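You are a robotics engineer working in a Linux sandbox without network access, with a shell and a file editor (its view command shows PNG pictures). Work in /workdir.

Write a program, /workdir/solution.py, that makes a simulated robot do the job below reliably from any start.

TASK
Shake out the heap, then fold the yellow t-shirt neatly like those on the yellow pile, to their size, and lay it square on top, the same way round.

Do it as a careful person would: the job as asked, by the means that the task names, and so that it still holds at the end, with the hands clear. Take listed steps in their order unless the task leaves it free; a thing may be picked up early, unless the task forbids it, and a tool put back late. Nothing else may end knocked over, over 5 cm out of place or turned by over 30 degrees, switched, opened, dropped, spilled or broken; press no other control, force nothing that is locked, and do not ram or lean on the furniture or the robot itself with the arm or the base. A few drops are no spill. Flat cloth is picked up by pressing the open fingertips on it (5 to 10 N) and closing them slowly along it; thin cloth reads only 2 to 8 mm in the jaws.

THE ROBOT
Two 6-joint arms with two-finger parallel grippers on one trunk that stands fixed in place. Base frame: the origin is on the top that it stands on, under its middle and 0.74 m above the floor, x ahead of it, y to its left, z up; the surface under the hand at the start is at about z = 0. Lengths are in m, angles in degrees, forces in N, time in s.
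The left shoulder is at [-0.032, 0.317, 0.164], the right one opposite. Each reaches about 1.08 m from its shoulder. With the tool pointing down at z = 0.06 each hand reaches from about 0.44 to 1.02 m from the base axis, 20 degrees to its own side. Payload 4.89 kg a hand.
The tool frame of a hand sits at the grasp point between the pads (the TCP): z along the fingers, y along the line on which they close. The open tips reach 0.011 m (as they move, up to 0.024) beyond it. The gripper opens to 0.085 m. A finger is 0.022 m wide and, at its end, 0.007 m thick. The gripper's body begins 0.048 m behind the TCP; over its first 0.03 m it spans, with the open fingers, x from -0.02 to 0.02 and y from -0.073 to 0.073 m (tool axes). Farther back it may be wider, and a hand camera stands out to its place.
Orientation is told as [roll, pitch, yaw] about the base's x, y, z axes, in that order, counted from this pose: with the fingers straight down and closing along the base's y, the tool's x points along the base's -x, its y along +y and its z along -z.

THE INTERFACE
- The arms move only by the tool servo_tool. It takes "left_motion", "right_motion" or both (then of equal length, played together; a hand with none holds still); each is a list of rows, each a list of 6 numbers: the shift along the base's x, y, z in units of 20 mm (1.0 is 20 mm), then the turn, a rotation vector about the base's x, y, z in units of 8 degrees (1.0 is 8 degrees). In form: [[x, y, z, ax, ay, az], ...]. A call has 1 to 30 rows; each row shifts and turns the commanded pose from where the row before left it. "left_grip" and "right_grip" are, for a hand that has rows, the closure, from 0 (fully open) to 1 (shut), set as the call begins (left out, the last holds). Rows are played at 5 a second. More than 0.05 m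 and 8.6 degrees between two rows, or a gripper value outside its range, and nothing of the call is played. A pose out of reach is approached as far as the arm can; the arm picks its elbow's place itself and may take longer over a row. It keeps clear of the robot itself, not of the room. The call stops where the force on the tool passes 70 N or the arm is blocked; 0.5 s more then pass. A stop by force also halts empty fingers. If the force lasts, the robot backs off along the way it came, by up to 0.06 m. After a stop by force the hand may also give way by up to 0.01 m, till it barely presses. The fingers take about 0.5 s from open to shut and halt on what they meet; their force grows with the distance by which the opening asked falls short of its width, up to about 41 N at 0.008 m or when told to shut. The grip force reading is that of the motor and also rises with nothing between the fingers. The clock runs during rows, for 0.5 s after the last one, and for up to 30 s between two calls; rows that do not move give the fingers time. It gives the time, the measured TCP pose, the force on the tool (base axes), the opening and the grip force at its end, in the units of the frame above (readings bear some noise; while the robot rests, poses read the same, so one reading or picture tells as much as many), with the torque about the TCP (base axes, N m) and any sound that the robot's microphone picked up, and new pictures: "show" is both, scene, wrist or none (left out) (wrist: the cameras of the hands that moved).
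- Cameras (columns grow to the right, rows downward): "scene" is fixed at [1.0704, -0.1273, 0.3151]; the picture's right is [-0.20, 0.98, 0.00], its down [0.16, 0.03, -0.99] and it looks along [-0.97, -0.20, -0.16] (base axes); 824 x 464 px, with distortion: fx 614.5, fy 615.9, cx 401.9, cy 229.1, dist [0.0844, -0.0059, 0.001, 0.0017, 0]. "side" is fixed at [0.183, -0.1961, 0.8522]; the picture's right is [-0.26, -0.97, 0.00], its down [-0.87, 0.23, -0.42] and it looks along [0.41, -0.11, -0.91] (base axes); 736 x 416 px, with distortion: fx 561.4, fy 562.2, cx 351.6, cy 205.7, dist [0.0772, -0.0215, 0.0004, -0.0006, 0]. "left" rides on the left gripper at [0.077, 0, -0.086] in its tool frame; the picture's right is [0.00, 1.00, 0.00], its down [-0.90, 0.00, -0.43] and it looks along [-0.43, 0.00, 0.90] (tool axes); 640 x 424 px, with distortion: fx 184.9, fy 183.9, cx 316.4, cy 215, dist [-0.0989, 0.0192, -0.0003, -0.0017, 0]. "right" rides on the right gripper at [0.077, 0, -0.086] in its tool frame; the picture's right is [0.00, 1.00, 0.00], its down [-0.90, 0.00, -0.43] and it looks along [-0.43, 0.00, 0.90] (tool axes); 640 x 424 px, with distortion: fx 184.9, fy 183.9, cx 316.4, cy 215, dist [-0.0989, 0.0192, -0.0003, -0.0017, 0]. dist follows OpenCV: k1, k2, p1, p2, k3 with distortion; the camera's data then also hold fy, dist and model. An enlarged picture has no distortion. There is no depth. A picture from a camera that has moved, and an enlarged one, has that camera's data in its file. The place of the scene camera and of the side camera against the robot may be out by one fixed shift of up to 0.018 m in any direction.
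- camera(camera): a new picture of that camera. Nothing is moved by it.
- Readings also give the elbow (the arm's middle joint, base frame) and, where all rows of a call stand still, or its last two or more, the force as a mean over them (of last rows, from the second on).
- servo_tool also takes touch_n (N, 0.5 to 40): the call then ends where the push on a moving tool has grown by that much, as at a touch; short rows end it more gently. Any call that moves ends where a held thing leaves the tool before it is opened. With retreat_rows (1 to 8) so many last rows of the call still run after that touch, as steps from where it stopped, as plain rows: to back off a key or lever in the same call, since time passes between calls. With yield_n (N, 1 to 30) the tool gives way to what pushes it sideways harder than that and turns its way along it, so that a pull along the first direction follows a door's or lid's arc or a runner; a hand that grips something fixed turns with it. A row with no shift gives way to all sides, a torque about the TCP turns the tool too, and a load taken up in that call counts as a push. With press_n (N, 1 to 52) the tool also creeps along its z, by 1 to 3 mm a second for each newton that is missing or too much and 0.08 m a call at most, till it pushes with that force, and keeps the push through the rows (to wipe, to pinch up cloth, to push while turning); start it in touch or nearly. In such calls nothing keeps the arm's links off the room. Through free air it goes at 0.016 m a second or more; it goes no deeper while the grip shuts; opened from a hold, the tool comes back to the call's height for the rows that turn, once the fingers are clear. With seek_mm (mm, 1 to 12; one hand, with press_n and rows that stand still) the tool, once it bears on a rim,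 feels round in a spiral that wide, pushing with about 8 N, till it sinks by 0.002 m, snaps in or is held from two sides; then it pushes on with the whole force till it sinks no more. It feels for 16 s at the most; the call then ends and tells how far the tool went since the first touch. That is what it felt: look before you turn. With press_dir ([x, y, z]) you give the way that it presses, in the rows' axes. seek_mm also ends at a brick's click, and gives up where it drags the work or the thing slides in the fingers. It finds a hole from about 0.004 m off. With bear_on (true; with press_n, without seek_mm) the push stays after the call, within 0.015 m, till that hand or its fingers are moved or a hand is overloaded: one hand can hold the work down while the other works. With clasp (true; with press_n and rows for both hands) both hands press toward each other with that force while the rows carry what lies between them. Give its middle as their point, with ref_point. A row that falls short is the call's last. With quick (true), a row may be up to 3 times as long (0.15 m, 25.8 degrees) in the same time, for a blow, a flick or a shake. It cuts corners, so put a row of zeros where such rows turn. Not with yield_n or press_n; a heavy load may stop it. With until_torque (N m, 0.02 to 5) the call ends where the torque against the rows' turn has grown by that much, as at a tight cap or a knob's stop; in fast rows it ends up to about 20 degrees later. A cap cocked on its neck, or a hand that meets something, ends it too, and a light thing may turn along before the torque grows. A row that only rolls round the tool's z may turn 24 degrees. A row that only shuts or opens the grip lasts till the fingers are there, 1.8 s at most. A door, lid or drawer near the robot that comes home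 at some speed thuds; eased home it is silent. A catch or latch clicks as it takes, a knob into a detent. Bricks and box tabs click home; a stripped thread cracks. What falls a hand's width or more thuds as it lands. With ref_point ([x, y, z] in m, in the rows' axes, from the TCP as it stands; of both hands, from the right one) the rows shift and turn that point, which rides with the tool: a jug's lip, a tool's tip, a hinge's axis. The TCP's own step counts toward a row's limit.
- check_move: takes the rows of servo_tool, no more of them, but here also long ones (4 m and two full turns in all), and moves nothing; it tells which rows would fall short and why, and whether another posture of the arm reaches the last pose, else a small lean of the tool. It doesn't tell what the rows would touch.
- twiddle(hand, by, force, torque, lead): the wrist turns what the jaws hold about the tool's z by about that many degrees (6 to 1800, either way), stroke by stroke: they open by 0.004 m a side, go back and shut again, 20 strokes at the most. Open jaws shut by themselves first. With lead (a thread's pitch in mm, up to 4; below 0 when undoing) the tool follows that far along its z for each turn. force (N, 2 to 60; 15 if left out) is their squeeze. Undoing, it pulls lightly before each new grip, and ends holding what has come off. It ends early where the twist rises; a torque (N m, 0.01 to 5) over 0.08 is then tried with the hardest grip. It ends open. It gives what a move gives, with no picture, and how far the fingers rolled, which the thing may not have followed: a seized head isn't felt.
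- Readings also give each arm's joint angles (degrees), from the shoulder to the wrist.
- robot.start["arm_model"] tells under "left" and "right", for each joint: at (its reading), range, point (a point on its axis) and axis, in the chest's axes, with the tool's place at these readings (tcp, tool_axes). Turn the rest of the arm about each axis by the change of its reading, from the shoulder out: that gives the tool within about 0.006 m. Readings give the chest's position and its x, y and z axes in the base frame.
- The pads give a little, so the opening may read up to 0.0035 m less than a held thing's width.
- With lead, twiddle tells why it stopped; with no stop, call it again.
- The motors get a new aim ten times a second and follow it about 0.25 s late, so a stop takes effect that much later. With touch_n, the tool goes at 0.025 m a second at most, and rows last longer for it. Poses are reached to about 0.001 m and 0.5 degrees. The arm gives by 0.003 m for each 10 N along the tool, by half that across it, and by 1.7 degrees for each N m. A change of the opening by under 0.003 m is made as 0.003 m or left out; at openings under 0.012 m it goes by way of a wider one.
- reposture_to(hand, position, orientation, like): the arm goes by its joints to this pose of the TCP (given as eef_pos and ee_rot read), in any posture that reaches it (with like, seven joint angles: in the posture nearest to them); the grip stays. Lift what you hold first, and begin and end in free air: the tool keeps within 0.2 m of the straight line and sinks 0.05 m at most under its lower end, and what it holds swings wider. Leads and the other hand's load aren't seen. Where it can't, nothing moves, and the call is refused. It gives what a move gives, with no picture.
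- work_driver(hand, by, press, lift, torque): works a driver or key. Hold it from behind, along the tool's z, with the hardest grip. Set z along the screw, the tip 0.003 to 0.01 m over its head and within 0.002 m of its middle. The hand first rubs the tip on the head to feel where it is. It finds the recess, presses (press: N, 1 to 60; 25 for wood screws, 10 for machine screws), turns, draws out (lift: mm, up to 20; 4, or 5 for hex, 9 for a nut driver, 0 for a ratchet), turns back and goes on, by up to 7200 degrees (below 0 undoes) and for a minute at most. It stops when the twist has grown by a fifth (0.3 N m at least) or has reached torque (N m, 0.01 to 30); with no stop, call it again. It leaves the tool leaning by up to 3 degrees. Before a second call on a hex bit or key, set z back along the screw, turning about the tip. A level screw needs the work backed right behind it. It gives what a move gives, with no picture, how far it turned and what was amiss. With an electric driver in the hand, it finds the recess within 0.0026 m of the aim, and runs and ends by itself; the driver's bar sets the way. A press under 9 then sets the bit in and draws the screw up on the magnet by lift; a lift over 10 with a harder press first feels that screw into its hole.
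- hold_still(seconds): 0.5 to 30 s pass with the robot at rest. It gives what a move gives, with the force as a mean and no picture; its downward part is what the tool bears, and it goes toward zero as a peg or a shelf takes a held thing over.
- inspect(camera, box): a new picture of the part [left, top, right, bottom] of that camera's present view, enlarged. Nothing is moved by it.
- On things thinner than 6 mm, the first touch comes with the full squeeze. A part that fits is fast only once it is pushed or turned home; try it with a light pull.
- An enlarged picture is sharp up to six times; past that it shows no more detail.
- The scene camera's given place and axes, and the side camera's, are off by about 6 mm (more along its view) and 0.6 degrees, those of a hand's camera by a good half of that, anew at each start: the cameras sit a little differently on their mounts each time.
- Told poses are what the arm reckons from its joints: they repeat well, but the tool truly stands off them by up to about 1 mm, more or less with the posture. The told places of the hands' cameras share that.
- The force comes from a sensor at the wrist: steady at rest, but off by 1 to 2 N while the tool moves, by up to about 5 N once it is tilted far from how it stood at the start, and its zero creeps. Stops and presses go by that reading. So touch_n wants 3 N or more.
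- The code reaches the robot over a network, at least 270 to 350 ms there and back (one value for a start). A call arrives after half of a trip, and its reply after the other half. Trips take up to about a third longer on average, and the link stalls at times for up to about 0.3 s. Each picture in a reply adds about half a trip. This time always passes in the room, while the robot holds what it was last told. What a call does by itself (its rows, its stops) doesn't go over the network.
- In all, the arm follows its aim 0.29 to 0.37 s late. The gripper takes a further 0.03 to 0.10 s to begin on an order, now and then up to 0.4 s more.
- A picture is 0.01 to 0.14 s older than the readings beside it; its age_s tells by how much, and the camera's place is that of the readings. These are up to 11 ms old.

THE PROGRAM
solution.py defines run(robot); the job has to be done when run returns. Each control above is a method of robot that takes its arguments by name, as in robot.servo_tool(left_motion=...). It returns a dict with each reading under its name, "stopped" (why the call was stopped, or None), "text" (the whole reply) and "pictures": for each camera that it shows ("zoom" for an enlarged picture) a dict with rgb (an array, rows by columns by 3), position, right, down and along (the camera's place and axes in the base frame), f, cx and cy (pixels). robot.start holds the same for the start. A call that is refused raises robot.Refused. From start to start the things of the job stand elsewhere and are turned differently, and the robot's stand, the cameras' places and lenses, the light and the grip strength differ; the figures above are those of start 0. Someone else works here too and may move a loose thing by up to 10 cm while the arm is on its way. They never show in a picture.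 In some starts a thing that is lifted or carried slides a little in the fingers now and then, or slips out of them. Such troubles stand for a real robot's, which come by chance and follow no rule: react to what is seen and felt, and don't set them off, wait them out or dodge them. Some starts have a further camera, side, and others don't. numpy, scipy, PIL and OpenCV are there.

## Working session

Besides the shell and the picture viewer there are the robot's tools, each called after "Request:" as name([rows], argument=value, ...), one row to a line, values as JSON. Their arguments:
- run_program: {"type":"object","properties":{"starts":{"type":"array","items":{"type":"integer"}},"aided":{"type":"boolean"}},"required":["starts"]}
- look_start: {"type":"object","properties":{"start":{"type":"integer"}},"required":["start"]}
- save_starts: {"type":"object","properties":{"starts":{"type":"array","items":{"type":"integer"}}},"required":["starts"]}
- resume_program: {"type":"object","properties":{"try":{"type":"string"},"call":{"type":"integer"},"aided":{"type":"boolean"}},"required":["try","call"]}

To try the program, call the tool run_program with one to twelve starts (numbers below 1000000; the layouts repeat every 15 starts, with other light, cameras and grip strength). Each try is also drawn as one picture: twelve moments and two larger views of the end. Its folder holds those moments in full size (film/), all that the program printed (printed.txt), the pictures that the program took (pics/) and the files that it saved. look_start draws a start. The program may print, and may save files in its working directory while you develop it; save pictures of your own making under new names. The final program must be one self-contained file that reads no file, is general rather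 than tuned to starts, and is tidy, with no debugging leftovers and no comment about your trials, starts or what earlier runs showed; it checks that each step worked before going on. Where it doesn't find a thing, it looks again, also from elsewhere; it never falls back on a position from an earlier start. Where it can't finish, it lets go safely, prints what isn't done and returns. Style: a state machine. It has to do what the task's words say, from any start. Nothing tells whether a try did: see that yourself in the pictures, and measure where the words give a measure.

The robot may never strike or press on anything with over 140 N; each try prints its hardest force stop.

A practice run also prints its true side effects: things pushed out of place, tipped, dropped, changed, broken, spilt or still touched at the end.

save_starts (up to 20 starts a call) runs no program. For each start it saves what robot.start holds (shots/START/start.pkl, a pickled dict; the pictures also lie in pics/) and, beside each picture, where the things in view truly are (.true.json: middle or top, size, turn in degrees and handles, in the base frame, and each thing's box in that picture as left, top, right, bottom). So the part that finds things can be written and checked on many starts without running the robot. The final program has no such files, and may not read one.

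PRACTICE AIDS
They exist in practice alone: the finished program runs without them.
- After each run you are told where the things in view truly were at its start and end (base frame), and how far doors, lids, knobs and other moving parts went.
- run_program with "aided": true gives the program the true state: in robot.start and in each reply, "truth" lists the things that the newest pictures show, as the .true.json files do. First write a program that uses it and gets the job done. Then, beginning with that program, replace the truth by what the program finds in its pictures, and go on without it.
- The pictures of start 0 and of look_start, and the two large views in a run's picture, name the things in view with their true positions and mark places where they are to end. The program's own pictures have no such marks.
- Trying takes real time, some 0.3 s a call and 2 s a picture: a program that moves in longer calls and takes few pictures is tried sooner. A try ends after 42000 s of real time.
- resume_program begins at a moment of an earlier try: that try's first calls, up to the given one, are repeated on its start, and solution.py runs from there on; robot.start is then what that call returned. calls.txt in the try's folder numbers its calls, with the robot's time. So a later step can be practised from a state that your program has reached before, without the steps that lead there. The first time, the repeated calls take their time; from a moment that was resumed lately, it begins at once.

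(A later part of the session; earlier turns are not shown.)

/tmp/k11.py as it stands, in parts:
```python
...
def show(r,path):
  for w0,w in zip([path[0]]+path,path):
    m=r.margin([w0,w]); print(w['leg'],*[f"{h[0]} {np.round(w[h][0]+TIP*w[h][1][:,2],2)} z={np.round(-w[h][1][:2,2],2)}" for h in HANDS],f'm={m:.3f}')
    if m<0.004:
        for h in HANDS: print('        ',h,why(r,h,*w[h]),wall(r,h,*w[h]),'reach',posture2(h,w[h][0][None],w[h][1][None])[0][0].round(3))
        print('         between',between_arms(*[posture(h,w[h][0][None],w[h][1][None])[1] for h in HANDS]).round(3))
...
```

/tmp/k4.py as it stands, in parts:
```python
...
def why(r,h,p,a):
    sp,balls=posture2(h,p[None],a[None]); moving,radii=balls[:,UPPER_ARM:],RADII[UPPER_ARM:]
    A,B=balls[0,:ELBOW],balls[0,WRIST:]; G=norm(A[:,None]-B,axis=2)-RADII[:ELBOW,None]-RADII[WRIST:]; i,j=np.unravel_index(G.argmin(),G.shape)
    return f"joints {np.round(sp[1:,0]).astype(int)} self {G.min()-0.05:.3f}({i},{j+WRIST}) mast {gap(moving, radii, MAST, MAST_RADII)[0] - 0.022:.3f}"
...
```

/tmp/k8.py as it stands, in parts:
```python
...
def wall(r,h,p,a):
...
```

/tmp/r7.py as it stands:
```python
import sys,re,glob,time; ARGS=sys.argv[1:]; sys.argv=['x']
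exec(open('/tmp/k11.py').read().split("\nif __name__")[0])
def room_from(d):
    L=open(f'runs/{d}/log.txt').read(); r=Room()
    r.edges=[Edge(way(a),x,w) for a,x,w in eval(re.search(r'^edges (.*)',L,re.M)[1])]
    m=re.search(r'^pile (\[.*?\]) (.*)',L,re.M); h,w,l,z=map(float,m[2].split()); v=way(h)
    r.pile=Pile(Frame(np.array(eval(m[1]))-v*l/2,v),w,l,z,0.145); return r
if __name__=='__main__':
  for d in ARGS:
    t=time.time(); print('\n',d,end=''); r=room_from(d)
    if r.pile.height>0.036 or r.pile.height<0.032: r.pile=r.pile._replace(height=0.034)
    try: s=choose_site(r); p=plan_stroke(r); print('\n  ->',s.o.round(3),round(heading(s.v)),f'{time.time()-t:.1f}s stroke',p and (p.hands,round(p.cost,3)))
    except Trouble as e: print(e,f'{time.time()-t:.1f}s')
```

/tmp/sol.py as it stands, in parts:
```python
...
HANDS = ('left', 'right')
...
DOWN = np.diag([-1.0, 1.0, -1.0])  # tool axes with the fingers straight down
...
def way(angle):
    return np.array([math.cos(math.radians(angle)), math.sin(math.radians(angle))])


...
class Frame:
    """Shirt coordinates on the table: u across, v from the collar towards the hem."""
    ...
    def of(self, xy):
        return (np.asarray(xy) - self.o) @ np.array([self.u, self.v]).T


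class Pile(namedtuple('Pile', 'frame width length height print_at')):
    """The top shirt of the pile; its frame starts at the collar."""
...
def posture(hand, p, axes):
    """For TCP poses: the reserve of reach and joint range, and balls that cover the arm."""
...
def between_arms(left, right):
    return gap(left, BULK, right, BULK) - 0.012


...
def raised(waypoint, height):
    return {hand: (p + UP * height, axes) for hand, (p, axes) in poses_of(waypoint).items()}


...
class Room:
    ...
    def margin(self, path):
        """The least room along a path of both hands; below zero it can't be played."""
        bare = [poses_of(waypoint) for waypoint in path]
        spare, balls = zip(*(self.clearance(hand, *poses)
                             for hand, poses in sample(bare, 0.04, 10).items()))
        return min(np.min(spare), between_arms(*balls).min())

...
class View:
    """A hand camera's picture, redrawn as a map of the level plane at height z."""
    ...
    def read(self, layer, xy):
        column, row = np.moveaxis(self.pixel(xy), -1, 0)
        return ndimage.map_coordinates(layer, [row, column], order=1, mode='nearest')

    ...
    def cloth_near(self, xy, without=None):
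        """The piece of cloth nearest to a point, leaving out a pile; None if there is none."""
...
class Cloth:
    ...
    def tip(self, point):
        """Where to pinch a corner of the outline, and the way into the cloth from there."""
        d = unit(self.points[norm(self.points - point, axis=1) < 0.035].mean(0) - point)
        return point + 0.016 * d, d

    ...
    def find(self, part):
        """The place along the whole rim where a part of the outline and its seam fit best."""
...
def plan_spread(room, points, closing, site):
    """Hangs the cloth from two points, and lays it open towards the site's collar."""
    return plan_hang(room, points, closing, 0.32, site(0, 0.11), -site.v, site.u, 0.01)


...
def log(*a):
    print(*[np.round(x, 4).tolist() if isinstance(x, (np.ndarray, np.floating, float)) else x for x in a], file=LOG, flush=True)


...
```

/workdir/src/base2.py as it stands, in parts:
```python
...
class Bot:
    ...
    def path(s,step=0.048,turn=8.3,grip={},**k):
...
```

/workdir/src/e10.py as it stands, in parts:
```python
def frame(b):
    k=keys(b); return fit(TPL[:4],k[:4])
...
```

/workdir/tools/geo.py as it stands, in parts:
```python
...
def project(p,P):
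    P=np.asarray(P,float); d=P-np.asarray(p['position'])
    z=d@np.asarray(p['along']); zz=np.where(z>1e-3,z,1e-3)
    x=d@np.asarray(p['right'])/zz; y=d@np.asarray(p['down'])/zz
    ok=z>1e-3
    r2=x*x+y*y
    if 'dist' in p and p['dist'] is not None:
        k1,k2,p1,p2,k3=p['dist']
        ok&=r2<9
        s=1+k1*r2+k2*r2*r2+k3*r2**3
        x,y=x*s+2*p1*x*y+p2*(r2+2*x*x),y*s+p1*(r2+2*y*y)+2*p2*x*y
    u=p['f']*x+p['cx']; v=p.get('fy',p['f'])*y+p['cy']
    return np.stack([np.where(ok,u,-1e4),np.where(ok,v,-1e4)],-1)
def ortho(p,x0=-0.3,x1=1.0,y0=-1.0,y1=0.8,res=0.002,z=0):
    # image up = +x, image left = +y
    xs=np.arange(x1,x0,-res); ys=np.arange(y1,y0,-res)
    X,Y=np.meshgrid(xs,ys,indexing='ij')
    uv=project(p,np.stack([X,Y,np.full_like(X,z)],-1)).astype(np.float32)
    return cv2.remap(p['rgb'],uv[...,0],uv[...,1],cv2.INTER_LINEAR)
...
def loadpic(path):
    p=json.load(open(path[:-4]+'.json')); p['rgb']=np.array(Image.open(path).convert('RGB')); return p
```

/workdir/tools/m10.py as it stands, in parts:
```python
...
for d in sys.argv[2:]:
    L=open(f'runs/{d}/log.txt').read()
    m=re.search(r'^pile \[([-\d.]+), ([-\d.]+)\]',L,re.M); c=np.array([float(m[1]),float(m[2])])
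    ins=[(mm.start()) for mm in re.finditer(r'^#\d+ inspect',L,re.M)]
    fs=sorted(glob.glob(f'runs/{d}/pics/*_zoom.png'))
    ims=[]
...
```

View /workdir/view/r27.png

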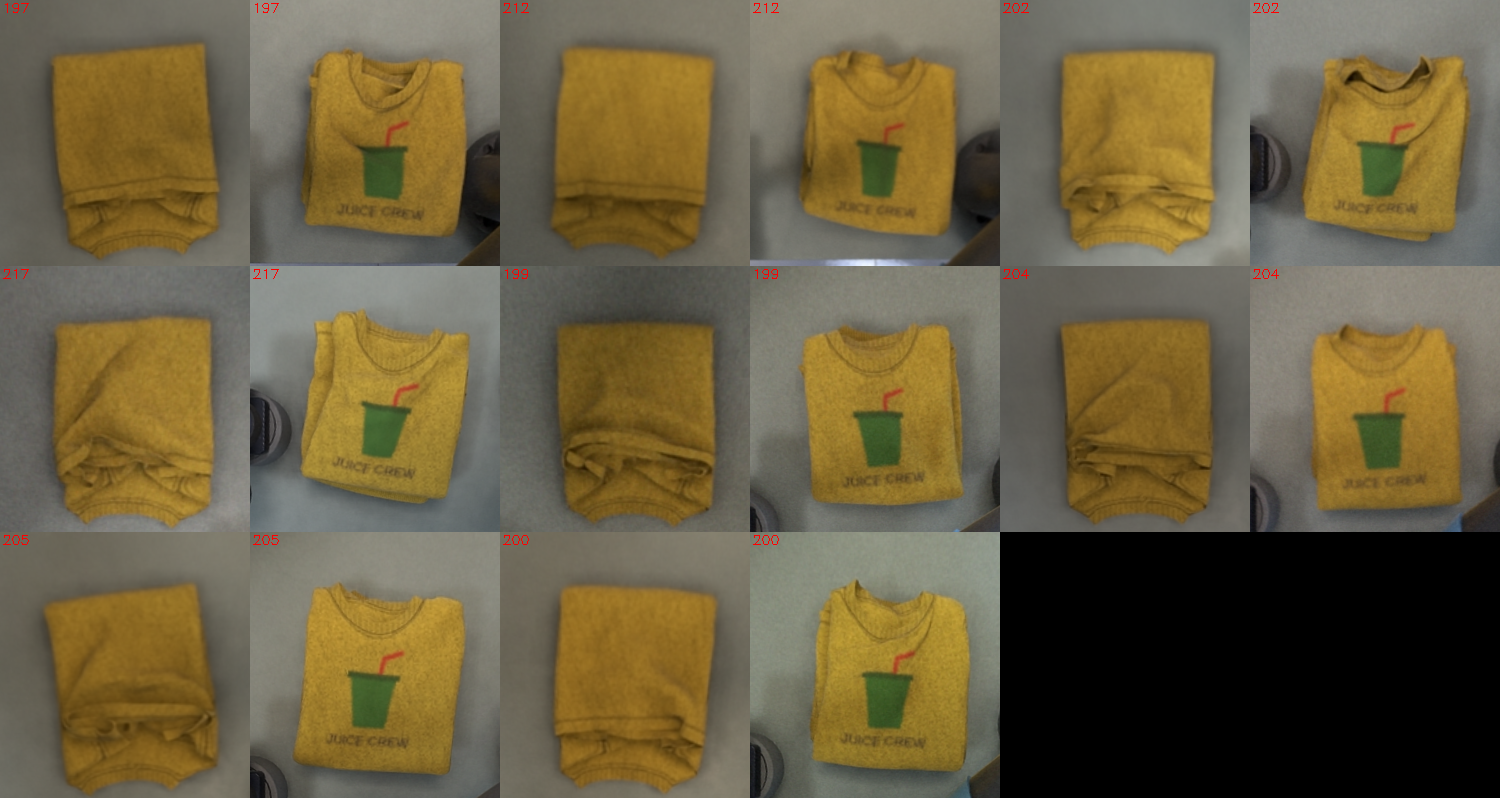

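```bash
cd /workdir; for s in 197 199 200 202 204 205 212 217; do echo "--- $s"; awk '/== CHECK/{f=1} f&&/TRUTH.*.yellow t-shirt.,/&&!/folded/{print; exit}' runs/027_start$s/log.txt | cut -c1-420; done; grep -v "TRUTH\|rehearse\|^site\|floor" runs/027_start195/log.txt | cut -c1-200 | sed -n '20,75p'
```

```text
--- 197
   TRUTH {'name': 'yellow t-shirt','centre': [0.107,-0.236,0.057],'corners': [[0.004,-0.315,0.053],[0.206,-0.322,0.066],[0.219,-0.16,0.053],[0.023,-0.139,0.06]],'top_z': 0.083,'own_corners': [[0.188,-0.206,0.051],[0.182,-0.273,0.05],[0.114,-0.289,0.058],[0.117,-0.199,0.05]],'lies_open': 0.25,'neck': [0.196,-0.248,0.051]}
--- 199
   TRUTH {'name': 'yellow t-shirt','centre': [0.142,-0.19,0.056],'corners': [[0.041,-0.114,0.047],[0.051,-0.291,0.058],[0.245,-0.268,0.076],[0.241,-0.098,0.055]],'top_z': 0.078,'own_corners': [[0.232,-0.135,0.057],[0.229,-0.23,0.052],[0.162,-0.156,0.069],[0.195,-0.155,0.067]],'lies_open': 0.27,'neck': [0.243,-0.18,0.043]}
--- 200
   TRUTH {'name': 'yellow t-shirt','centre': [0.106,-0.198,0.056],'corners': [[0.003,-0.279,0.054],[0.205,-0.283,0.048],[0.218,-0.126,0.059],[0.018,-0.102,0.058]],'top_z': 0.083,'own_corners': [[0.195,-0.172,0.056],[0.191,-0.24,0.051],[0.101,-0.205,0.058],[0.103,-0.182,0.062]],'lies_open': 0.26,'neck': [0.204,-0.191,0.045]}
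--- 202
   TRUTH {'name': 'yellow t-shirt','centre': [0.02,-0.183,0.056],'corners': [[-0.081,-0.259,0.041],[0.118,-0.269,0.067],[0.124,-0.103,0.043],[-0.064,-0.084,0.064]],'top_z': 0.099,'own_corners': [[0.127,-0.147,0.058],[0.102,-0.221,0.049],[0.06,-0.185,0.061],[0.034,-0.152,0.047]],'lies_open': 0.24,'neck': [0.083,-0.183,0.071]}
--- 204
   TRUTH {'name': 'yellow t-shirt','centre': [0.108,-0.195,0.056],'corners': [[0.006,-0.113,0.057],[0.016,-0.288,0.049],[0.223,-0.266,0.051],[0.219,-0.112,0.053]],'top_z': 0.078,'own_corners': [[0.196,-0.157,0.053],[0.193,-0.23,0.055],[0.101,-0.222,0.058],[0.136,-0.144,0.054]],'lies_open': 0.26,'neck': [0.218,-0.189,0.043]}
--- 205
   TRUTH {'name': 'yellow t-shirt','centre': [0.137,-0.177,0.056],'corners': [[0.035,-0.261,0.062],[0.236,-0.276,0.066],[0.26,-0.1,0.054],[0.045,-0.079,0.05]],'top_z': 0.075,'own_corners': [[0.231,-0.15,0.048],[0.209,-0.23,0.065],[0.164,-0.192,0.047],[0.161,-0.141,0.051]],'lies_open': 0.28,'neck': [0.248,-0.176,0.045]}
--- 212
   TRUTH {'name': 'yellow t-shirt','centre': [0.108,-0.233,0.055],'corners': [[0.004,-0.313,0.055],[0.203,-0.321,0.062],[0.215,-0.154,0.052],[0.031,-0.141,0.065]],'top_z': 0.086,'own_corners': [[0.2,-0.21,0.052],[0.18,-0.265,0.055],[0.102,-0.271,0.052],[0.157,-0.178,0.052]],'lies_open': 0.26,'neck': [0.215,-0.237,0.057]}
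--- 217
   TRUTH {'name': 'yellow t-shirt','centre': [0.021,-0.182,0.055],'corners': [[-0.087,-0.254,0.047],[0.108,-0.28,0.068],[0.128,-0.093,0.044],[-0.061,-0.08,0.058]],'top_z': 0.08,'own_corners': [[0.13,-0.147,0.054],[0.095,-0.228,0.058],[0.009,-0.221,0.049],[0.031,-0.14,0.052]],'lies_open': 0.27,'neck': [0.122,-0.196,0.044]}
#18 t=31.0  l=[0.42,0.3,0.28] [0,0,0] w=0.0852 F=[0,0,0] r=[0.288,0.095,0.373] [-11,10,-48] w=0.0852 F=[0,0,-1]
#19 inspect
print [0.2183, 0.1261, 0.0328, -0.004, -0.0011, 0.0018, 0.0078] 28 0.001
#20 t=35.3  l=[0.197,0.1,0.364] [0,0,0] w=0.0852 F=[0,0,-1] r=[0.5,0.1,0.279] [0,0,0] w=0.0852 F=[-1,0,0]
#21 inspect
pile [0.1884, 0.0998] 42.1376 0.1796 0.2203 0.0328
chosen [0.6392, -0.159] -157.8624
== SHAKE 35.3
#22 t=69.1  l=[0.42,0.1,0.28] [0,0,0] w=0.0852 F=[0,0,0] r=[0.534,-0.327,0.447] [-11,6,-2] w=0.0852 F=[0,0,-1]
#23 inspect
#24 t=73.5  l=[0.419,0.3,0.281] [0,0,0] w=0.0852 F=[0,-1,0] r=[0.542,-0.327,0.025] [0,0,-36] w=0.0484 F=[-2,0,8]
#25 t=76.2  l=[0.419,0.3,0.281] [0,0,0] w=0.0852 F=[0,-1,-1] r=[0.542,-0.327,0.029] [0,0,-36] w=0.0048 F=[0,0,7]
#26 t=80.8  l=[0.419,0.3,0.281] [0,0,0] w=0.0852 F=[0,-1,-1] r=[0.533,-0.483,0.554] [0,0,22] w=0.0044 F=[0,0,-1]
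#27 t=83.3  l=[0.419,0.3,0.28] [0,0,0] w=0.0852 F=[0,0,0] r=[0.533,-0.483,0.553] [0,0,22] w=0.0044 F=[-1,0,-1]
#28 t=89.3  l=[0.419,0.3,0.28] [0,0,0] w=0.0852 F=[0,0,0] r=[0.365,-0.055,0.033] [0,15,22] w=0.0044 F=[-1,-1,0]
#29 t=91.3  l=[0.419,0.3,0.28] [0,0,0] w=0.0852 F=[0,0,-1] r=[0.373,-0.051,0.092] [0,15,22] w=0.0324 F=[0,0,-2]
== SPREAD 91.3
#30 t=94.1  l=[0.419,0.3,0.28] [0,0,0] w=0.0852 F=[0,0,0] r=[0.48,-0.156,0.447] [-11,6,-2] w=0.0852 F=[0,0,-2]
#31 inspect
line [0.3434, -0.0479] [0.4454, -0.4599] 0.4244
!! TROUBLE Trouble('no free way')
== SPREAD 94.1
#32 t=97.0  l=[0.419,0.3,0.28] [0,0,0] w=0.0852 F=[0,0,0] r=[0.46,-0.161,0.447] [-11,6,-2] w=0.0852 F=[0,0,0]
#33 inspect
line [0.3425, -0.0488] [0.4465, -0.4588] 0.423
!! TROUBLE Trouble('no free way')
== SPREAD 97.0
#34 t=99.8  l=[0.419,0.3,0.28] [0,0,0] w=0.0852 F=[0,0,0] r=[0.46,-0.161,0.447] [-11,6,-2] w=0.0852 F=[0,0,-1]
#35 inspect
line [0.3427, -0.0485] [0.4467, -0.4585] 0.423
!! TROUBLE Trouble('no free way')
== SPREAD 99.8
#36 t=102.8  l=[0.419,0.3,0.28] [0,0,0] w=0.0852 F=[0,-1,0] r=[0.46,-0.161,0.447] [-11,6,-2] w=0.0852 F=[0,1,0]
#37 inspect
line [0.3426, -0.0486] [0.4466, -0.4586] 0.423
!! TROUBLE Trouble('no free way')
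== SPREAD 102.8
#38 t=105.6  l=[0.419,0.3,0.28] [0,0,0] w=0.0852 F=[0,0,0] r=[0.46,-0.161,0.447] [-11,6,-2] w=0.0852 F=[0,0,0]
#39 inspect
line [0.3426, -0.0486] [0.4466, -0.4586] 0.423
!! TROUBLE Trouble('no free way')
== SPREAD 105.6
#40 t=108.5  l=[0.419,0.3,0.28] [0,0,0] w=0.0852 F=[0,0,0] r=[0.46,-0.161,0.447] [-11,6,-2] w=0.0852 F=[0,1,0]
#41 inspect
line [0.3426, -0.0486] [0.4466, -0.4586] 0.423
!! TROUBLE Trouble('no free way')
== SPREAD 108.5
#42 t=111.4  l=[0.419,0.3,0.28] [0,0,0] w=0.0852 F=[0,0,0] r=[0.46,-0.161,0.447] [-11,6,-2] w=0.0852 F=[0,1,-1]
#43 inspect
line [0.3426, -0.0486] [0.4466, -0.4586] 0.423
!! TROUBLE Trouble('no free way')
== SPREAD 111.4
#44 t=114.3  l=[0.419,0.3,0.28] [0,0,0] w=0.0852 F=[0,0,0] r=[0.46,-0.161,0.447] [-11,6,-2] w=0.0852 F=[0,1,0]
#45 inspect
line [0.3427, -0.0486] [0.4467, -0.4586] 0.423
!! TROUBLE Trouble('no free way')
```

View /workdir/runs/027_start195/film.png

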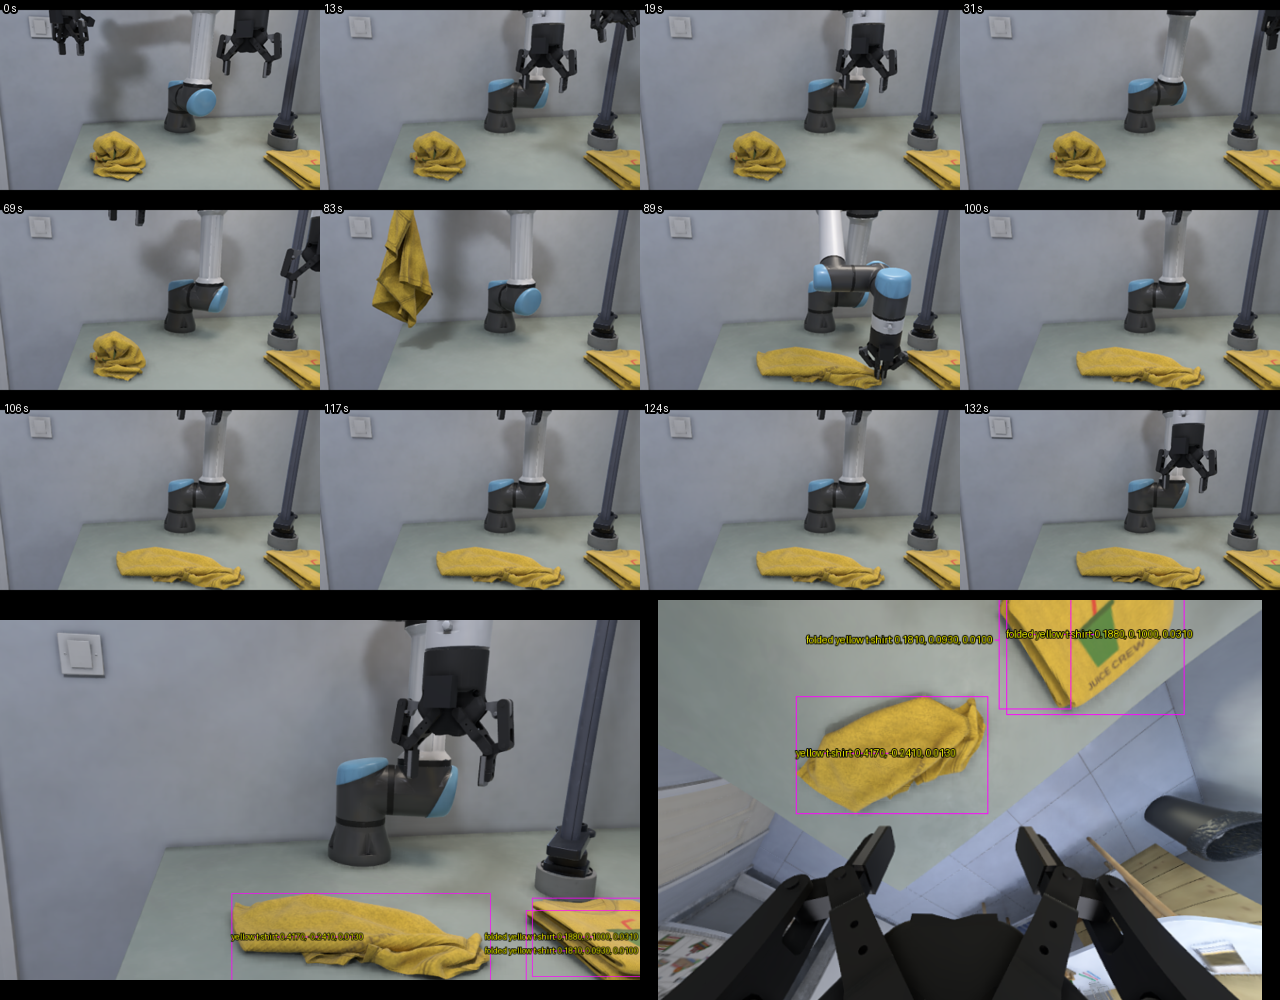

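```bash
cd /workdir; cat /tmp/k11.py | head -60; cat tools/dry.py
```

```text
import sys; args=sys.argv[1:]; sys.argv=['x']
exec(open('/tmp/k4.py').read().split("\nif __name__")[0])
def wall(r,h,p,a):
    b=posture(h,p[None],a[None])[1][0]; g=r.off_walls(b[SHOULDER:,:2])-BULK[SHOULDER:]-0.012
    return f'wall {g.min():.3f}({g.argmin()+SHOULDER})'
def show(r,path):
  for w0,w in zip([path[0]]+path,path):
    m=r.margin([w0,w]); print(w['leg'],*[f"{h[0]} {np.round(w[h][0]+TIP*w[h][1][:,2],2)} z={np.round(-w[h][1][:2,2],2)}" for h in HANDS],f'm={m:.3f}')
    if m<0.004:
        for h in HANDS: print('        ',h,why(r,h,*w[h]),wall(r,h,*w[h]),'reach',posture2(h,w[h][0][None],w[h][1][None])[0][0].round(3))
        print('         between',between_arms(*[posture(h,w[h][0][None],w[h][1][None])[1] for h in HANDS]).round(3))
if __name__=='__main__':
  r=room_of(int(args[0])); x,y,a=map(float,args[1:4])
  site=Frame(np.array([x,y])-way(a)*LENGTH,way(a))
  got=[]; old=Room.ease
  def ease(self,path):
    c,p=old(self,path); got.append((c,p)); return c,p
  Room.ease=ease
  print(plan_half(r,site,0.44,{1:0.09,-1:0.09}) is not None,[(round(c,3),round(float(site.of(p[0]['left'][0][:2])[1]),3),round(r.margin(p),3)) for c,p in got])
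  show(r,got[0][1])
# kinematic stand-in for the robot: checks row limits and plans
import numpy as np,os,sys,time
from scipy.spatial.transform import Rotation as Rot
class Dry:
    def __init__(s,l,r,truths):
        s.p={'left':np.array(l,float),'right':np.array(r,float)}; s.R={h:np.eye(3) for h in s.p}; s.w=dict.fromkeys(s.p,0.085); s.t=0; s.truths=truths; s.i=0; s.start=s.o()
    def o(s,stop=None):
        o={'clock':round(s.t,1),'stopped':stop,'text':'','truth':s.truths[min(s.i,len(s.truths)-1)],'pictures':{'zoom':None}}
        for h in s.p:
            o[h+'_eef_pos']=s.p[h].tolist(); o[h+'_ee_rot']=Rot.from_matrix(s.R[h]).as_euler('xyz',degrees=True).tolist(); o[h+'_force']=[0,0,6 if s.p[h][2]<0.04 else 0]; o[h+'_grip_width']=max(s.w[h],0.003)
        return o
    def servo_tool(s,**k):
        for h in s.p:
            rr=k.get(h+'_motion') or []; assert len(rr)<=30; n=0
            if h+'_grip' in k: s.w[h]=0.085*(1-k[h+'_grip'])
            for r in rr[:3] if 'touch_n' in k else rr:
                r=np.array(r); m=3 if k.get('quick') else 1
                assert np.linalg.norm(r[:3])*0.02<=0.05*m and np.linalg.norm(r[3:])*8<=8.6*m,r
                s.p[h]=s.p[h]+r[:3]*0.02; s.R[h]=Rot.from_rotvec(r[3:]*8,degrees=True).as_matrix()@s.R[h]
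        s.t+=1.1+0.2*max(len(k.get(h+'_motion') or []) for h in s.p)
        return s.o('touch' if 'touch_n' in k else None)
    def inspect(s,**k): s.i+=1; s.t+=.45; return s.o()
def tee(k): return [{'name':'yellow t-shirt','own_corners':[list(p)+[0] for p in k[:4]],'neck':list(k[4])+[0]}]
```

```bash
cd /workdir; cat /tmp/k4.py | head -40; cat > /tmp/s1.py <<'E'
import sys,time,os; A2=sys.argv[1:]; sys.argv=['x']
exec(open('/tmp/r7.py').read().split("\nif __name__")[0])
sys.path.insert(0,'/workdir/tools')
from geo import loadpic
r=room_from('027_start195'); print(r.edges)
site=Frame((0.6392,-0.159),way(-157.86))
pic=loadpic(sorted(glob.glob('runs/027_start195/pics/*_zoom.png'))[-1])
cloth=View(pic,(0.42,-0.24),0.004).cloth_near((0.42,-0.24),without=r.pile)
first = max(cloth.outline, key=lambda point: point @ site.u)
second = max(cloth.outline, key=lambda point: norm(point - first))
points, closing = zip(cloth.tip(first), cloth.tip(second))
p=plan_spread(r,np.array(points),closing,site); print(p.cost,p.hands); show(r,p.path)
eul=lambda a:Rotation.from_matrix(a@DOWN.T).as_euler('xyz',degrees=True).round()
print([(h,p.path[0][h][0].round(3),eul(p.path[0][h][1])) for h in HANDS])
for dz in (0,0.03,0.06,0.09,0.12,0.16,0.2):
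    w=raised(p.path[0],dz); print(dz,r.margin([w]).round(3),*[why(r,h,*w[h])+wall(r,h,*w[h]) for h in HANDS],between_arms(*[posture(h,w[h][0][None],w[h][1][None])[1] for h in HANDS]).round(3))
E
python /tmp/s1.py
```

```text
import sys,inspect
exec(open('/tmp/k1.py').read().split("if __name__")[0])
src=open('/tmp/sol.py').read(); a=src.index('def posture'); b=src.index('def gap')
exec(src[a:b].replace('def posture','def posture2').replace("return reserve,","return np.r_[[0.805-span],spare,[1000*(radius-0.145)]],"))
def why(r,h,p,a):
    sp,balls=posture2(h,p[None],a[None]); moving,radii=balls[:,UPPER_ARM:],RADII[UPPER_ARM:]
    A,B=balls[0,:ELBOW],balls[0,WRIST:]; G=norm(A[:,None]-B,axis=2)-RADII[:ELBOW,None]-RADII[WRIST:]; i,j=np.unravel_index(G.argmin(),G.shape)
    return f"joints {np.round(sp[1:,0]).astype(int)} self {G.min()-0.05:.3f}({i},{j+WRIST}) mast {gap(moving, radii, MAST, MAST_RADII)[0] - 0.022:.3f}"
if __name__=='__main__':
  for n in map(int,sys.argv[1:]):
    r=room_of(n); pile=r.pile; d=-pile.frame.v
    for v,z in ((0.243,0.197),(0.188,0.152),(0.148,0.124),(0.107,0.096)):
        for tilt,s in ((0,0),(15,0),(0,30),(15,30),(0,45),(-15,-30)):
            pts=pile.frame(np.array([0.068,-0.068]),v); left=pile.frame.u
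            w={h:pose(p,z,lean(d,tilt)@lean(left,s)@jaws(g*d)) for h,p,g in zip(HANDS,pts,(1,-1))}
            bl=[posture(h,w[h][0][None],w[h][1][None])[1] for h in HANDS]
            print(n,v,tilt,s,'R',why(r,'right',*w['right']),'| L',why(r,'left',*w['left'])[-10:],f'between {between_arms(*bl)[0]:.3f}')
[Edge(normal=array([0.70710678, 0.70710678]), distance=0.392, wall=False), Edge(normal=array([-0.70710678,  0.70710678]), distance=0.716, wall=True), Edge(normal=array([-0.70710678, -0.70710678]), distance=0.404, wall=True), Edge(normal=array([ 0.70710678, -0.70710678]), distance=0.788, wall=False)]
0.0056382234984259745 ('left', 'right')
pinch l [ 0.35 -0.06  0.  ] z=[-0. -0.] r [ 0.44 -0.44  0.  ] z=[-0. -0.] m=0.044
lift l [ 0.35 -0.06  0.05] z=[-0. -0.] r [ 0.44 -0.44  0.05] z=[-0. -0.] m=0.024
lift l [ 0.35 -0.07  0.1 ] z=[-0. -0.] r [ 0.44 -0.44  0.1 ] z=[-0.02 -0.26] m=0.019
lift l [ 0.34 -0.07  0.16] z=[-0. -0.] r [ 0.44 -0.44  0.16] z=[-0.01 -0.26] m=0.014
lift l [ 0.33 -0.07  0.22] z=[-0. -0.] r [ 0.45 -0.44  0.22] z=[-0.   -0.26] m=0.010
lift l [ 0.33 -0.08  0.29] z=[-0. -0.] r [ 0.46 -0.44  0.29] z=[ 0.01 -0.26] m=0.009
lift l [ 0.32 -0.08  0.36] z=[-0. -0.] r [ 0.46 -0.44  0.36] z=[ 0.02 -0.26] m=0.009
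lay l [ 0.26 -0.11  0.36] z=[-0. -0.] r [ 0.4  -0.46  0.36] z=[ 0.02 -0.26] m=0.011
lay l [ 0.2  -0.13  0.35] z=[0.24 0.09] r [ 0.34 -0.49  0.35] z=[-0. -0.] m=0.016
lay l [ 0.14 -0.16  0.35] z=[0.24 0.09] r [ 0.29 -0.51  0.35] z=[-0.02  0.26] m=0.016
lay l [ 0.14 -0.16  0.32] z=[0.47 0.16] r [ 0.29 -0.51  0.32] z=[-0.02  0.26] m=0.014
lay l [ 0.18 -0.14  0.28] z=[0.47 0.16] r [ 0.33 -0.49  0.28] z=[-0. -0.] m=0.014
lay l [ 0.23 -0.12  0.24] z=[0.24 0.09] r [ 0.37 -0.48  0.24] z=[ 0.02 -0.26] m=0.021
lay l [ 0.27 -0.1   0.19] z=[-0. -0.] r [ 0.41 -0.46  0.19] z=[ 0.02 -0.26] m=0.017
lay l [ 0.31 -0.09  0.15] z=[-0. -0.] r [ 0.45 -0.44  0.15] z=[ 0.02 -0.26] m=0.015
lay l [ 0.35 -0.07  0.11] z=[-0. -0.] r [ 0.5  -0.42  0.11] z=[ 0.02 -0.26] m=0.018
lay l [ 0.4  -0.05  0.07] z=[-0. -0.] r [ 0.54 -0.41  0.07] z=[ 0.02 -0.26] m=0.033
lay l [ 0.44 -0.03  0.02] z=[-0. -0.] r [ 0.58 -0.39  0.02] z=[ 0.02 -0.26] m=0.060
lay l [ 0.47 -0.02  0.01] z=[-0. -0.] r [ 0.61 -0.38  0.01] z=[ 0.02 -0.26] m=0.062
[('left', array([ 0.349, -0.062,  0.027]), array([ 0.,  0., 10.])), ('right', array([ 0.439, -0.444,  0.027]), array([ 0.,  0., -5.]))]
0 0.044 joints [115  48 191  65 109 417] self 0.214(11,30) mast 0.179wall 0.357(5) joints [136  19 199  65 145 235] self 0.096(8,30) mast 0.203wall 0.044(14) [0.119]
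0.03 0.031 joints [115  49 187  65 109 417] self 0.216(11,30) mast 0.182wall 0.357(5) joints [136  21 193  65 145 235] self 0.106(8,30) mast 0.203wall 0.031(14) [0.115]
0.06 0.02 joints [115  51 182  65 109 417] self 0.219(11,30) mast 0.185wall 0.357(5) joints [136  23 186  65 145 235] self 0.119(8,30) mast 0.203wall 0.020(14) [0.116]
0.09 0.011 joints [115  53 178  65 109 417] self 0.223(11,30) mast 0.189wall 0.357(5) joints [136  26 180  65 145 235] self 0.132(9,30) mast 0.203wall 0.011(14) [0.12]
0.12 0.004 joints [115  55 174  65 109 417] self 0.228(11,30) mast 0.192wall 0.357(5) joints [136  29 174  65 145 235] self 0.145(9,30) mast 0.203wall 0.004(14) [0.127]
0.16 -0.004 joints [115  59 168  65 109 417] self 0.233(12,30) mast 0.197wall 0.357(5) joints [136  33 167  65 145 235] self 0.163(9,30) mast 0.187wall -0.004(14) [0.142]
0.2 -0.009 joints [115  63 162  65 109 417] self 0.237(12,30) mast 0.201wall 0.357(5) joints [136  38 160  65 145 235] self 0.182(10,30) mast 0.174wall -0.009(14) [0.153]
```

```bash
cd /workdir; cat > tools/m11.py <<'E'
import sys,glob,re;sys.path.insert(0,'tools')
from geo import *
# usage: m11.py out cx cy half run key... : the look before each log line with that key
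out=sys.argv[1]; cx,cy,h=map(float,sys.argv[2:5]); ims=[]; res=2*h/370
for d in sys.argv[5].split(','):
    L=open(f'runs/{d}/log.txt').read()
    ins=[mm.start() for mm in re.finditer(r'^#\d+ inspect',L,re.M)]
    fs=sorted(glob.glob(f'runs/{d}/pics/*_zoom.png'))
    for k in sorted({sum(i<m.start() for i in ins)-1 for m in re.finditer('|'.join(sys.argv[6:]),L)}):
        im=ortho(loadpic(fs[k]),cx-h,cx+h+.01,cy-h,cy+h+.01,res,0.004)[:370,:370].copy()
        cv2.putText(im,d[4:].replace('start','')+' '+fs[k][-12:-9],(2,12),0,.45,(255,0,0)); ims.append(im)
while len(ims)%4: ims.append(0*ims[0])
Image.fromarray(np.vstack([np.hstack(ims[i:i+4]) for i in range(0,len(ims),4)])).save(out)
E
python tools/m11.py view/f196.png 0.45 0.09 0.27 027_start196 '   sides' '   packet'; grep -v "TRUTH\|rehearse\|^site\|floor" runs/027_start196/log.txt | awk '/FOLD_SIDES 148/{f=1} /FOLD_SIDES 186/{f=0} f' | cut -c1-190
```

```text
== FOLD_SIDES 148.0
   collar 0.0016 [-0.0001, -0.0002] 0.1301
   sides 0.442 [(0.145, 0.144), (0.188, 0.197), (0.2, 0.192), (0.162, 0.166), (0.16, 0.164), (0.155, 0.162)]
   marks 1 [[0.1167, 0.179, 0.0981], [0.422, 0.141, 0.1111]]
#51 t=153.4  l=[0.344,-0.092,0.026] [0,0,3] w=0.0357 F=[-1,0,8] r=[0.648,-0.042,0.026] [0,0,2] w=0.0351 F=[0,0,2]
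#52 t=154.9  l=[0.344,-0.092,0.026] [0,0,3] w=0.0357 F=[-1,1,7] r=[0.648,-0.042,0.025] [0,0,2] w=0.0357 F=[-1,0,7]
#53 t=156.6  l=[0.345,-0.092,0.028] [0,0,3] w=0.0023 F=[0,1,8] r=[0.648,-0.042,0.027] [0,0,2] w=0.0023 F=[-1,2,8]
#54 t=159.6  l=[0.335,0.084,0.032] [-35,0,3] w=0.0023 F=[-2,1,2] r=[0.643,0.033,0.031] [-35,0,2] w=0.0023 F=[-1,-1,1]
#55 t=161.6  l=[0.334,0.104,0.085] [-35,0,3] w=0.0325 F=[-2,1,1] r=[0.642,0.052,0.085] [-36,0,2] w=0.0325 F=[0,0,0]
== FOLD_SIDES 161.6
#56 t=164.6  l=[0.418,0.3,0.28] [0,0,0] w=0.0325 F=[1,0,0] r=[0.441,0.092,0.454] [0,0,0] w=0.0853 F=[0,0,0]
#57 inspect
   collar 0.0012 [-0.0035, 0.0016] -1.8154
   sides 0.4447 [(0.089, 0.13), (0.091, 0.19), (0.094, 0.192), (0.1, 0.155), (0.108, 0.151), (0.12, 0.147)]
   marks 1 [[0.4247, 0.112, 0.1111]]
#58 t=168.5  l=[0.419,0.3,0.28] [0,0,0] w=0.0325 F=[0,0,0] r=[0.65,-0.008,0.026] [0,0,2] w=0.0357 F=[-2,1,10]
#59 t=169.9  l=[0.419,0.3,0.28] [0,0,0] w=0.0325 F=[0,0,0] r=[0.65,-0.008,0.028] [0,0,2] w=0.0023 F=[-1,0,8]
#60 t=172.4  l=[0.419,0.3,0.28] [0,0,0] w=0.0325 F=[1,0,0] r=[0.648,0.007,0.032] [-35,0,2] w=0.002 F=[-1,0,1]
#61 t=174.4  l=[0.419,0.3,0.28] [0,0,0] w=0.0325 F=[1,0,0] r=[0.647,0.027,0.084] [-35,0,2] w=0.0319 F=[-1,0,0]
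== FOLD_SIDES 174.4
#62 t=177.2  l=[0.446,0.123,0.454] [0,0,0] w=0.0853 F=[0,0,0] r=[0.419,-0.1,0.279] [0,0,0] w=0.0319 F=[0,0,0]
#63 inspect
   collar 0.0016 [-0.0024, 0.0045] -4.7964
   sides 0.4467 [(0.094, 0.119), (0.098, 0.182), (0.102, 0.19), (0.109, 0.148), (0.12, 0.139), (0.129, 0.131)]
   marks 1 [[0.4267, 0.115, 0.1111]]
#64 t=180.7  l=[0.419,0.301,0.281] [0,0,0] w=0.0853 F=[0,0,0] r=[0.656,-0.008,0.027] [0,0,2] w=0.0357 F=[-2,1,8]
#65 t=182.2  l=[0.419,0.301,0.281] [0,0,0] w=0.0853 F=[0,0,0] r=[0.656,-0.008,0.028] [0,0,2] w=0.0032 F=[0,0,8]
#66 t=184.6  l=[0.419,0.301,0.281] [0,0,0] w=0.0853 F=[0,0,0] r=[0.654,0.012,0.031] [-35,0,2] w=0.0029 F=[-1,-1,1]
#67 t=186.5  l=[0.419,0.301,0.281] [0,0,0] w=0.0853 F=[0,0,0] r=[0.653,0.033,0.084] [-35,0,2] w=0.0319 F=[-1,0,0]
```

View /workdir/view/f196.png

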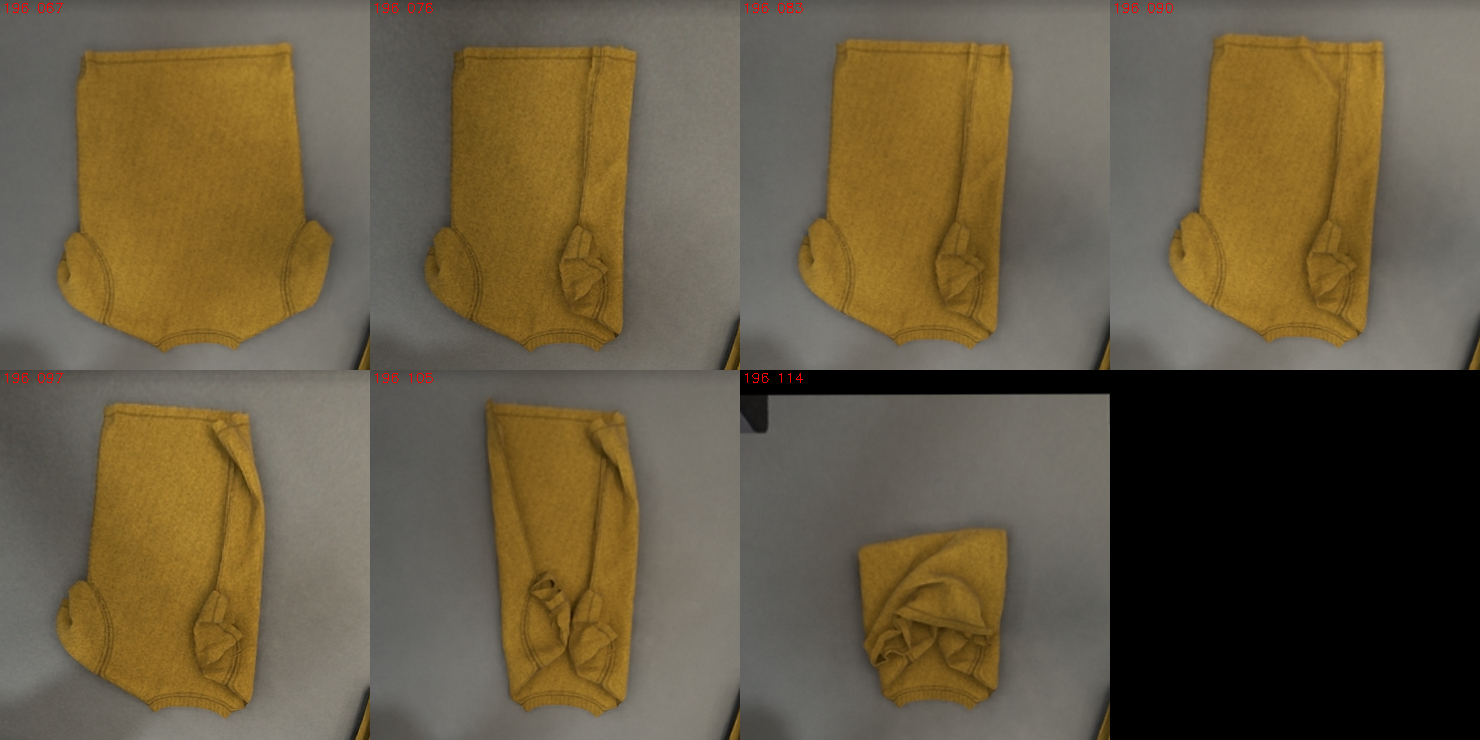

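```bash
cd /workdir; cat > tools/m12.py <<'E'
import sys,glob,re,os;sys.path.insert(0,'tools'); sys.path.insert(0,'/tmp')
from geo import *
os.chdir('/tmp'); import sol as S; os.chdir('/workdir')
def checks(d):
    L=open(f'runs/{d}/log.txt').read()
    ins=[mm.start() for mm in re.finditer(r'^#\d+ inspect',L,re.M)]
    fs=sorted(glob.glob(f'runs/{d}/pics/*_zoom.png'))
    k=L.find('   check')
    if k<0: return None
    m=re.findall(r'^pile again \(array\((\[.*?\])\), (.*)\)',L[:k],re.M)[-1]; h,w,l=map(float,m[1].split(',')); v=S.way(h)
    pile=S.Pile(S.Frame(np.array(eval(m[0]))-v*l/2,v),w,l,0.034,0.144)
    p=loadpic(fs[sum(i<k for i in ins)-1])
    off=re.findall(r'^print (\[.*?\])',L,re.M)
    if off:
        o=np.array(eval(off[0]))[3:].reshape(2,2); hand=0 if "'left'" in open(fs[sum(i<k for i in ins)-1][:-3]+'json').read() else None
        call=re.findall(r'^#\d+ t=.*l=(\[.*?\]).*r=(\[.*?\])',L[:k],re.M)[-1]
        hand=int(np.argmin([np.linalg.norm(np.array(eval(c))-p['position']) for c in call]))
        p['position']=np.array(p['position'])+o[hand]@[p['right'],p['down']]
    t=re.findall(r"'yellow t-shirt','centre.*?'top_z': ([\d.]+).*?'neck': (\[.*?\])",L[:k])
    return p,pile,(t[-1] if t else None)
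def upright(p,pile,z,res=0.0008):
    u,v=np.meshgrid(np.arange(-0.12,0.12,res),np.arange(-0.03,0.25,res)); xy=pile.frame(u,v)
    return cv2.remap(p['rgb'],S.project(p,np.dstack([xy,0*u+z])),None,cv2.INTER_LINEAR)
if __name__=='__main__':
    ims=[]
    for d in sys.argv[2:]:
        c=checks(d)
        if not c: continue
        p,pile,t=c; im=upright(p,pile,0.06)
        txt=d[9:]+(f" top {t[0]} neck v {pile.frame.of(eval(t[1])[:2])[1]:.3f}" if t else '')
        cv2.putText(im,txt,(2,12),0,.45,(255,0,0)); ims.append(im)
    while len(ims)%5: ims.append(0*ims[0])
    Image.fromarray(np.vstack([np.hstack(ims[i:i+5]) for i in range(0,len(ims),5)])).save(sys.argv[1])
E
python tools/m12.py view/c27.png 027_start{197,212,202,217,199,204,205,200} 026_start{181,182,183,185,186,187,188,191,192,193,194}
```

```text
(no output)
```

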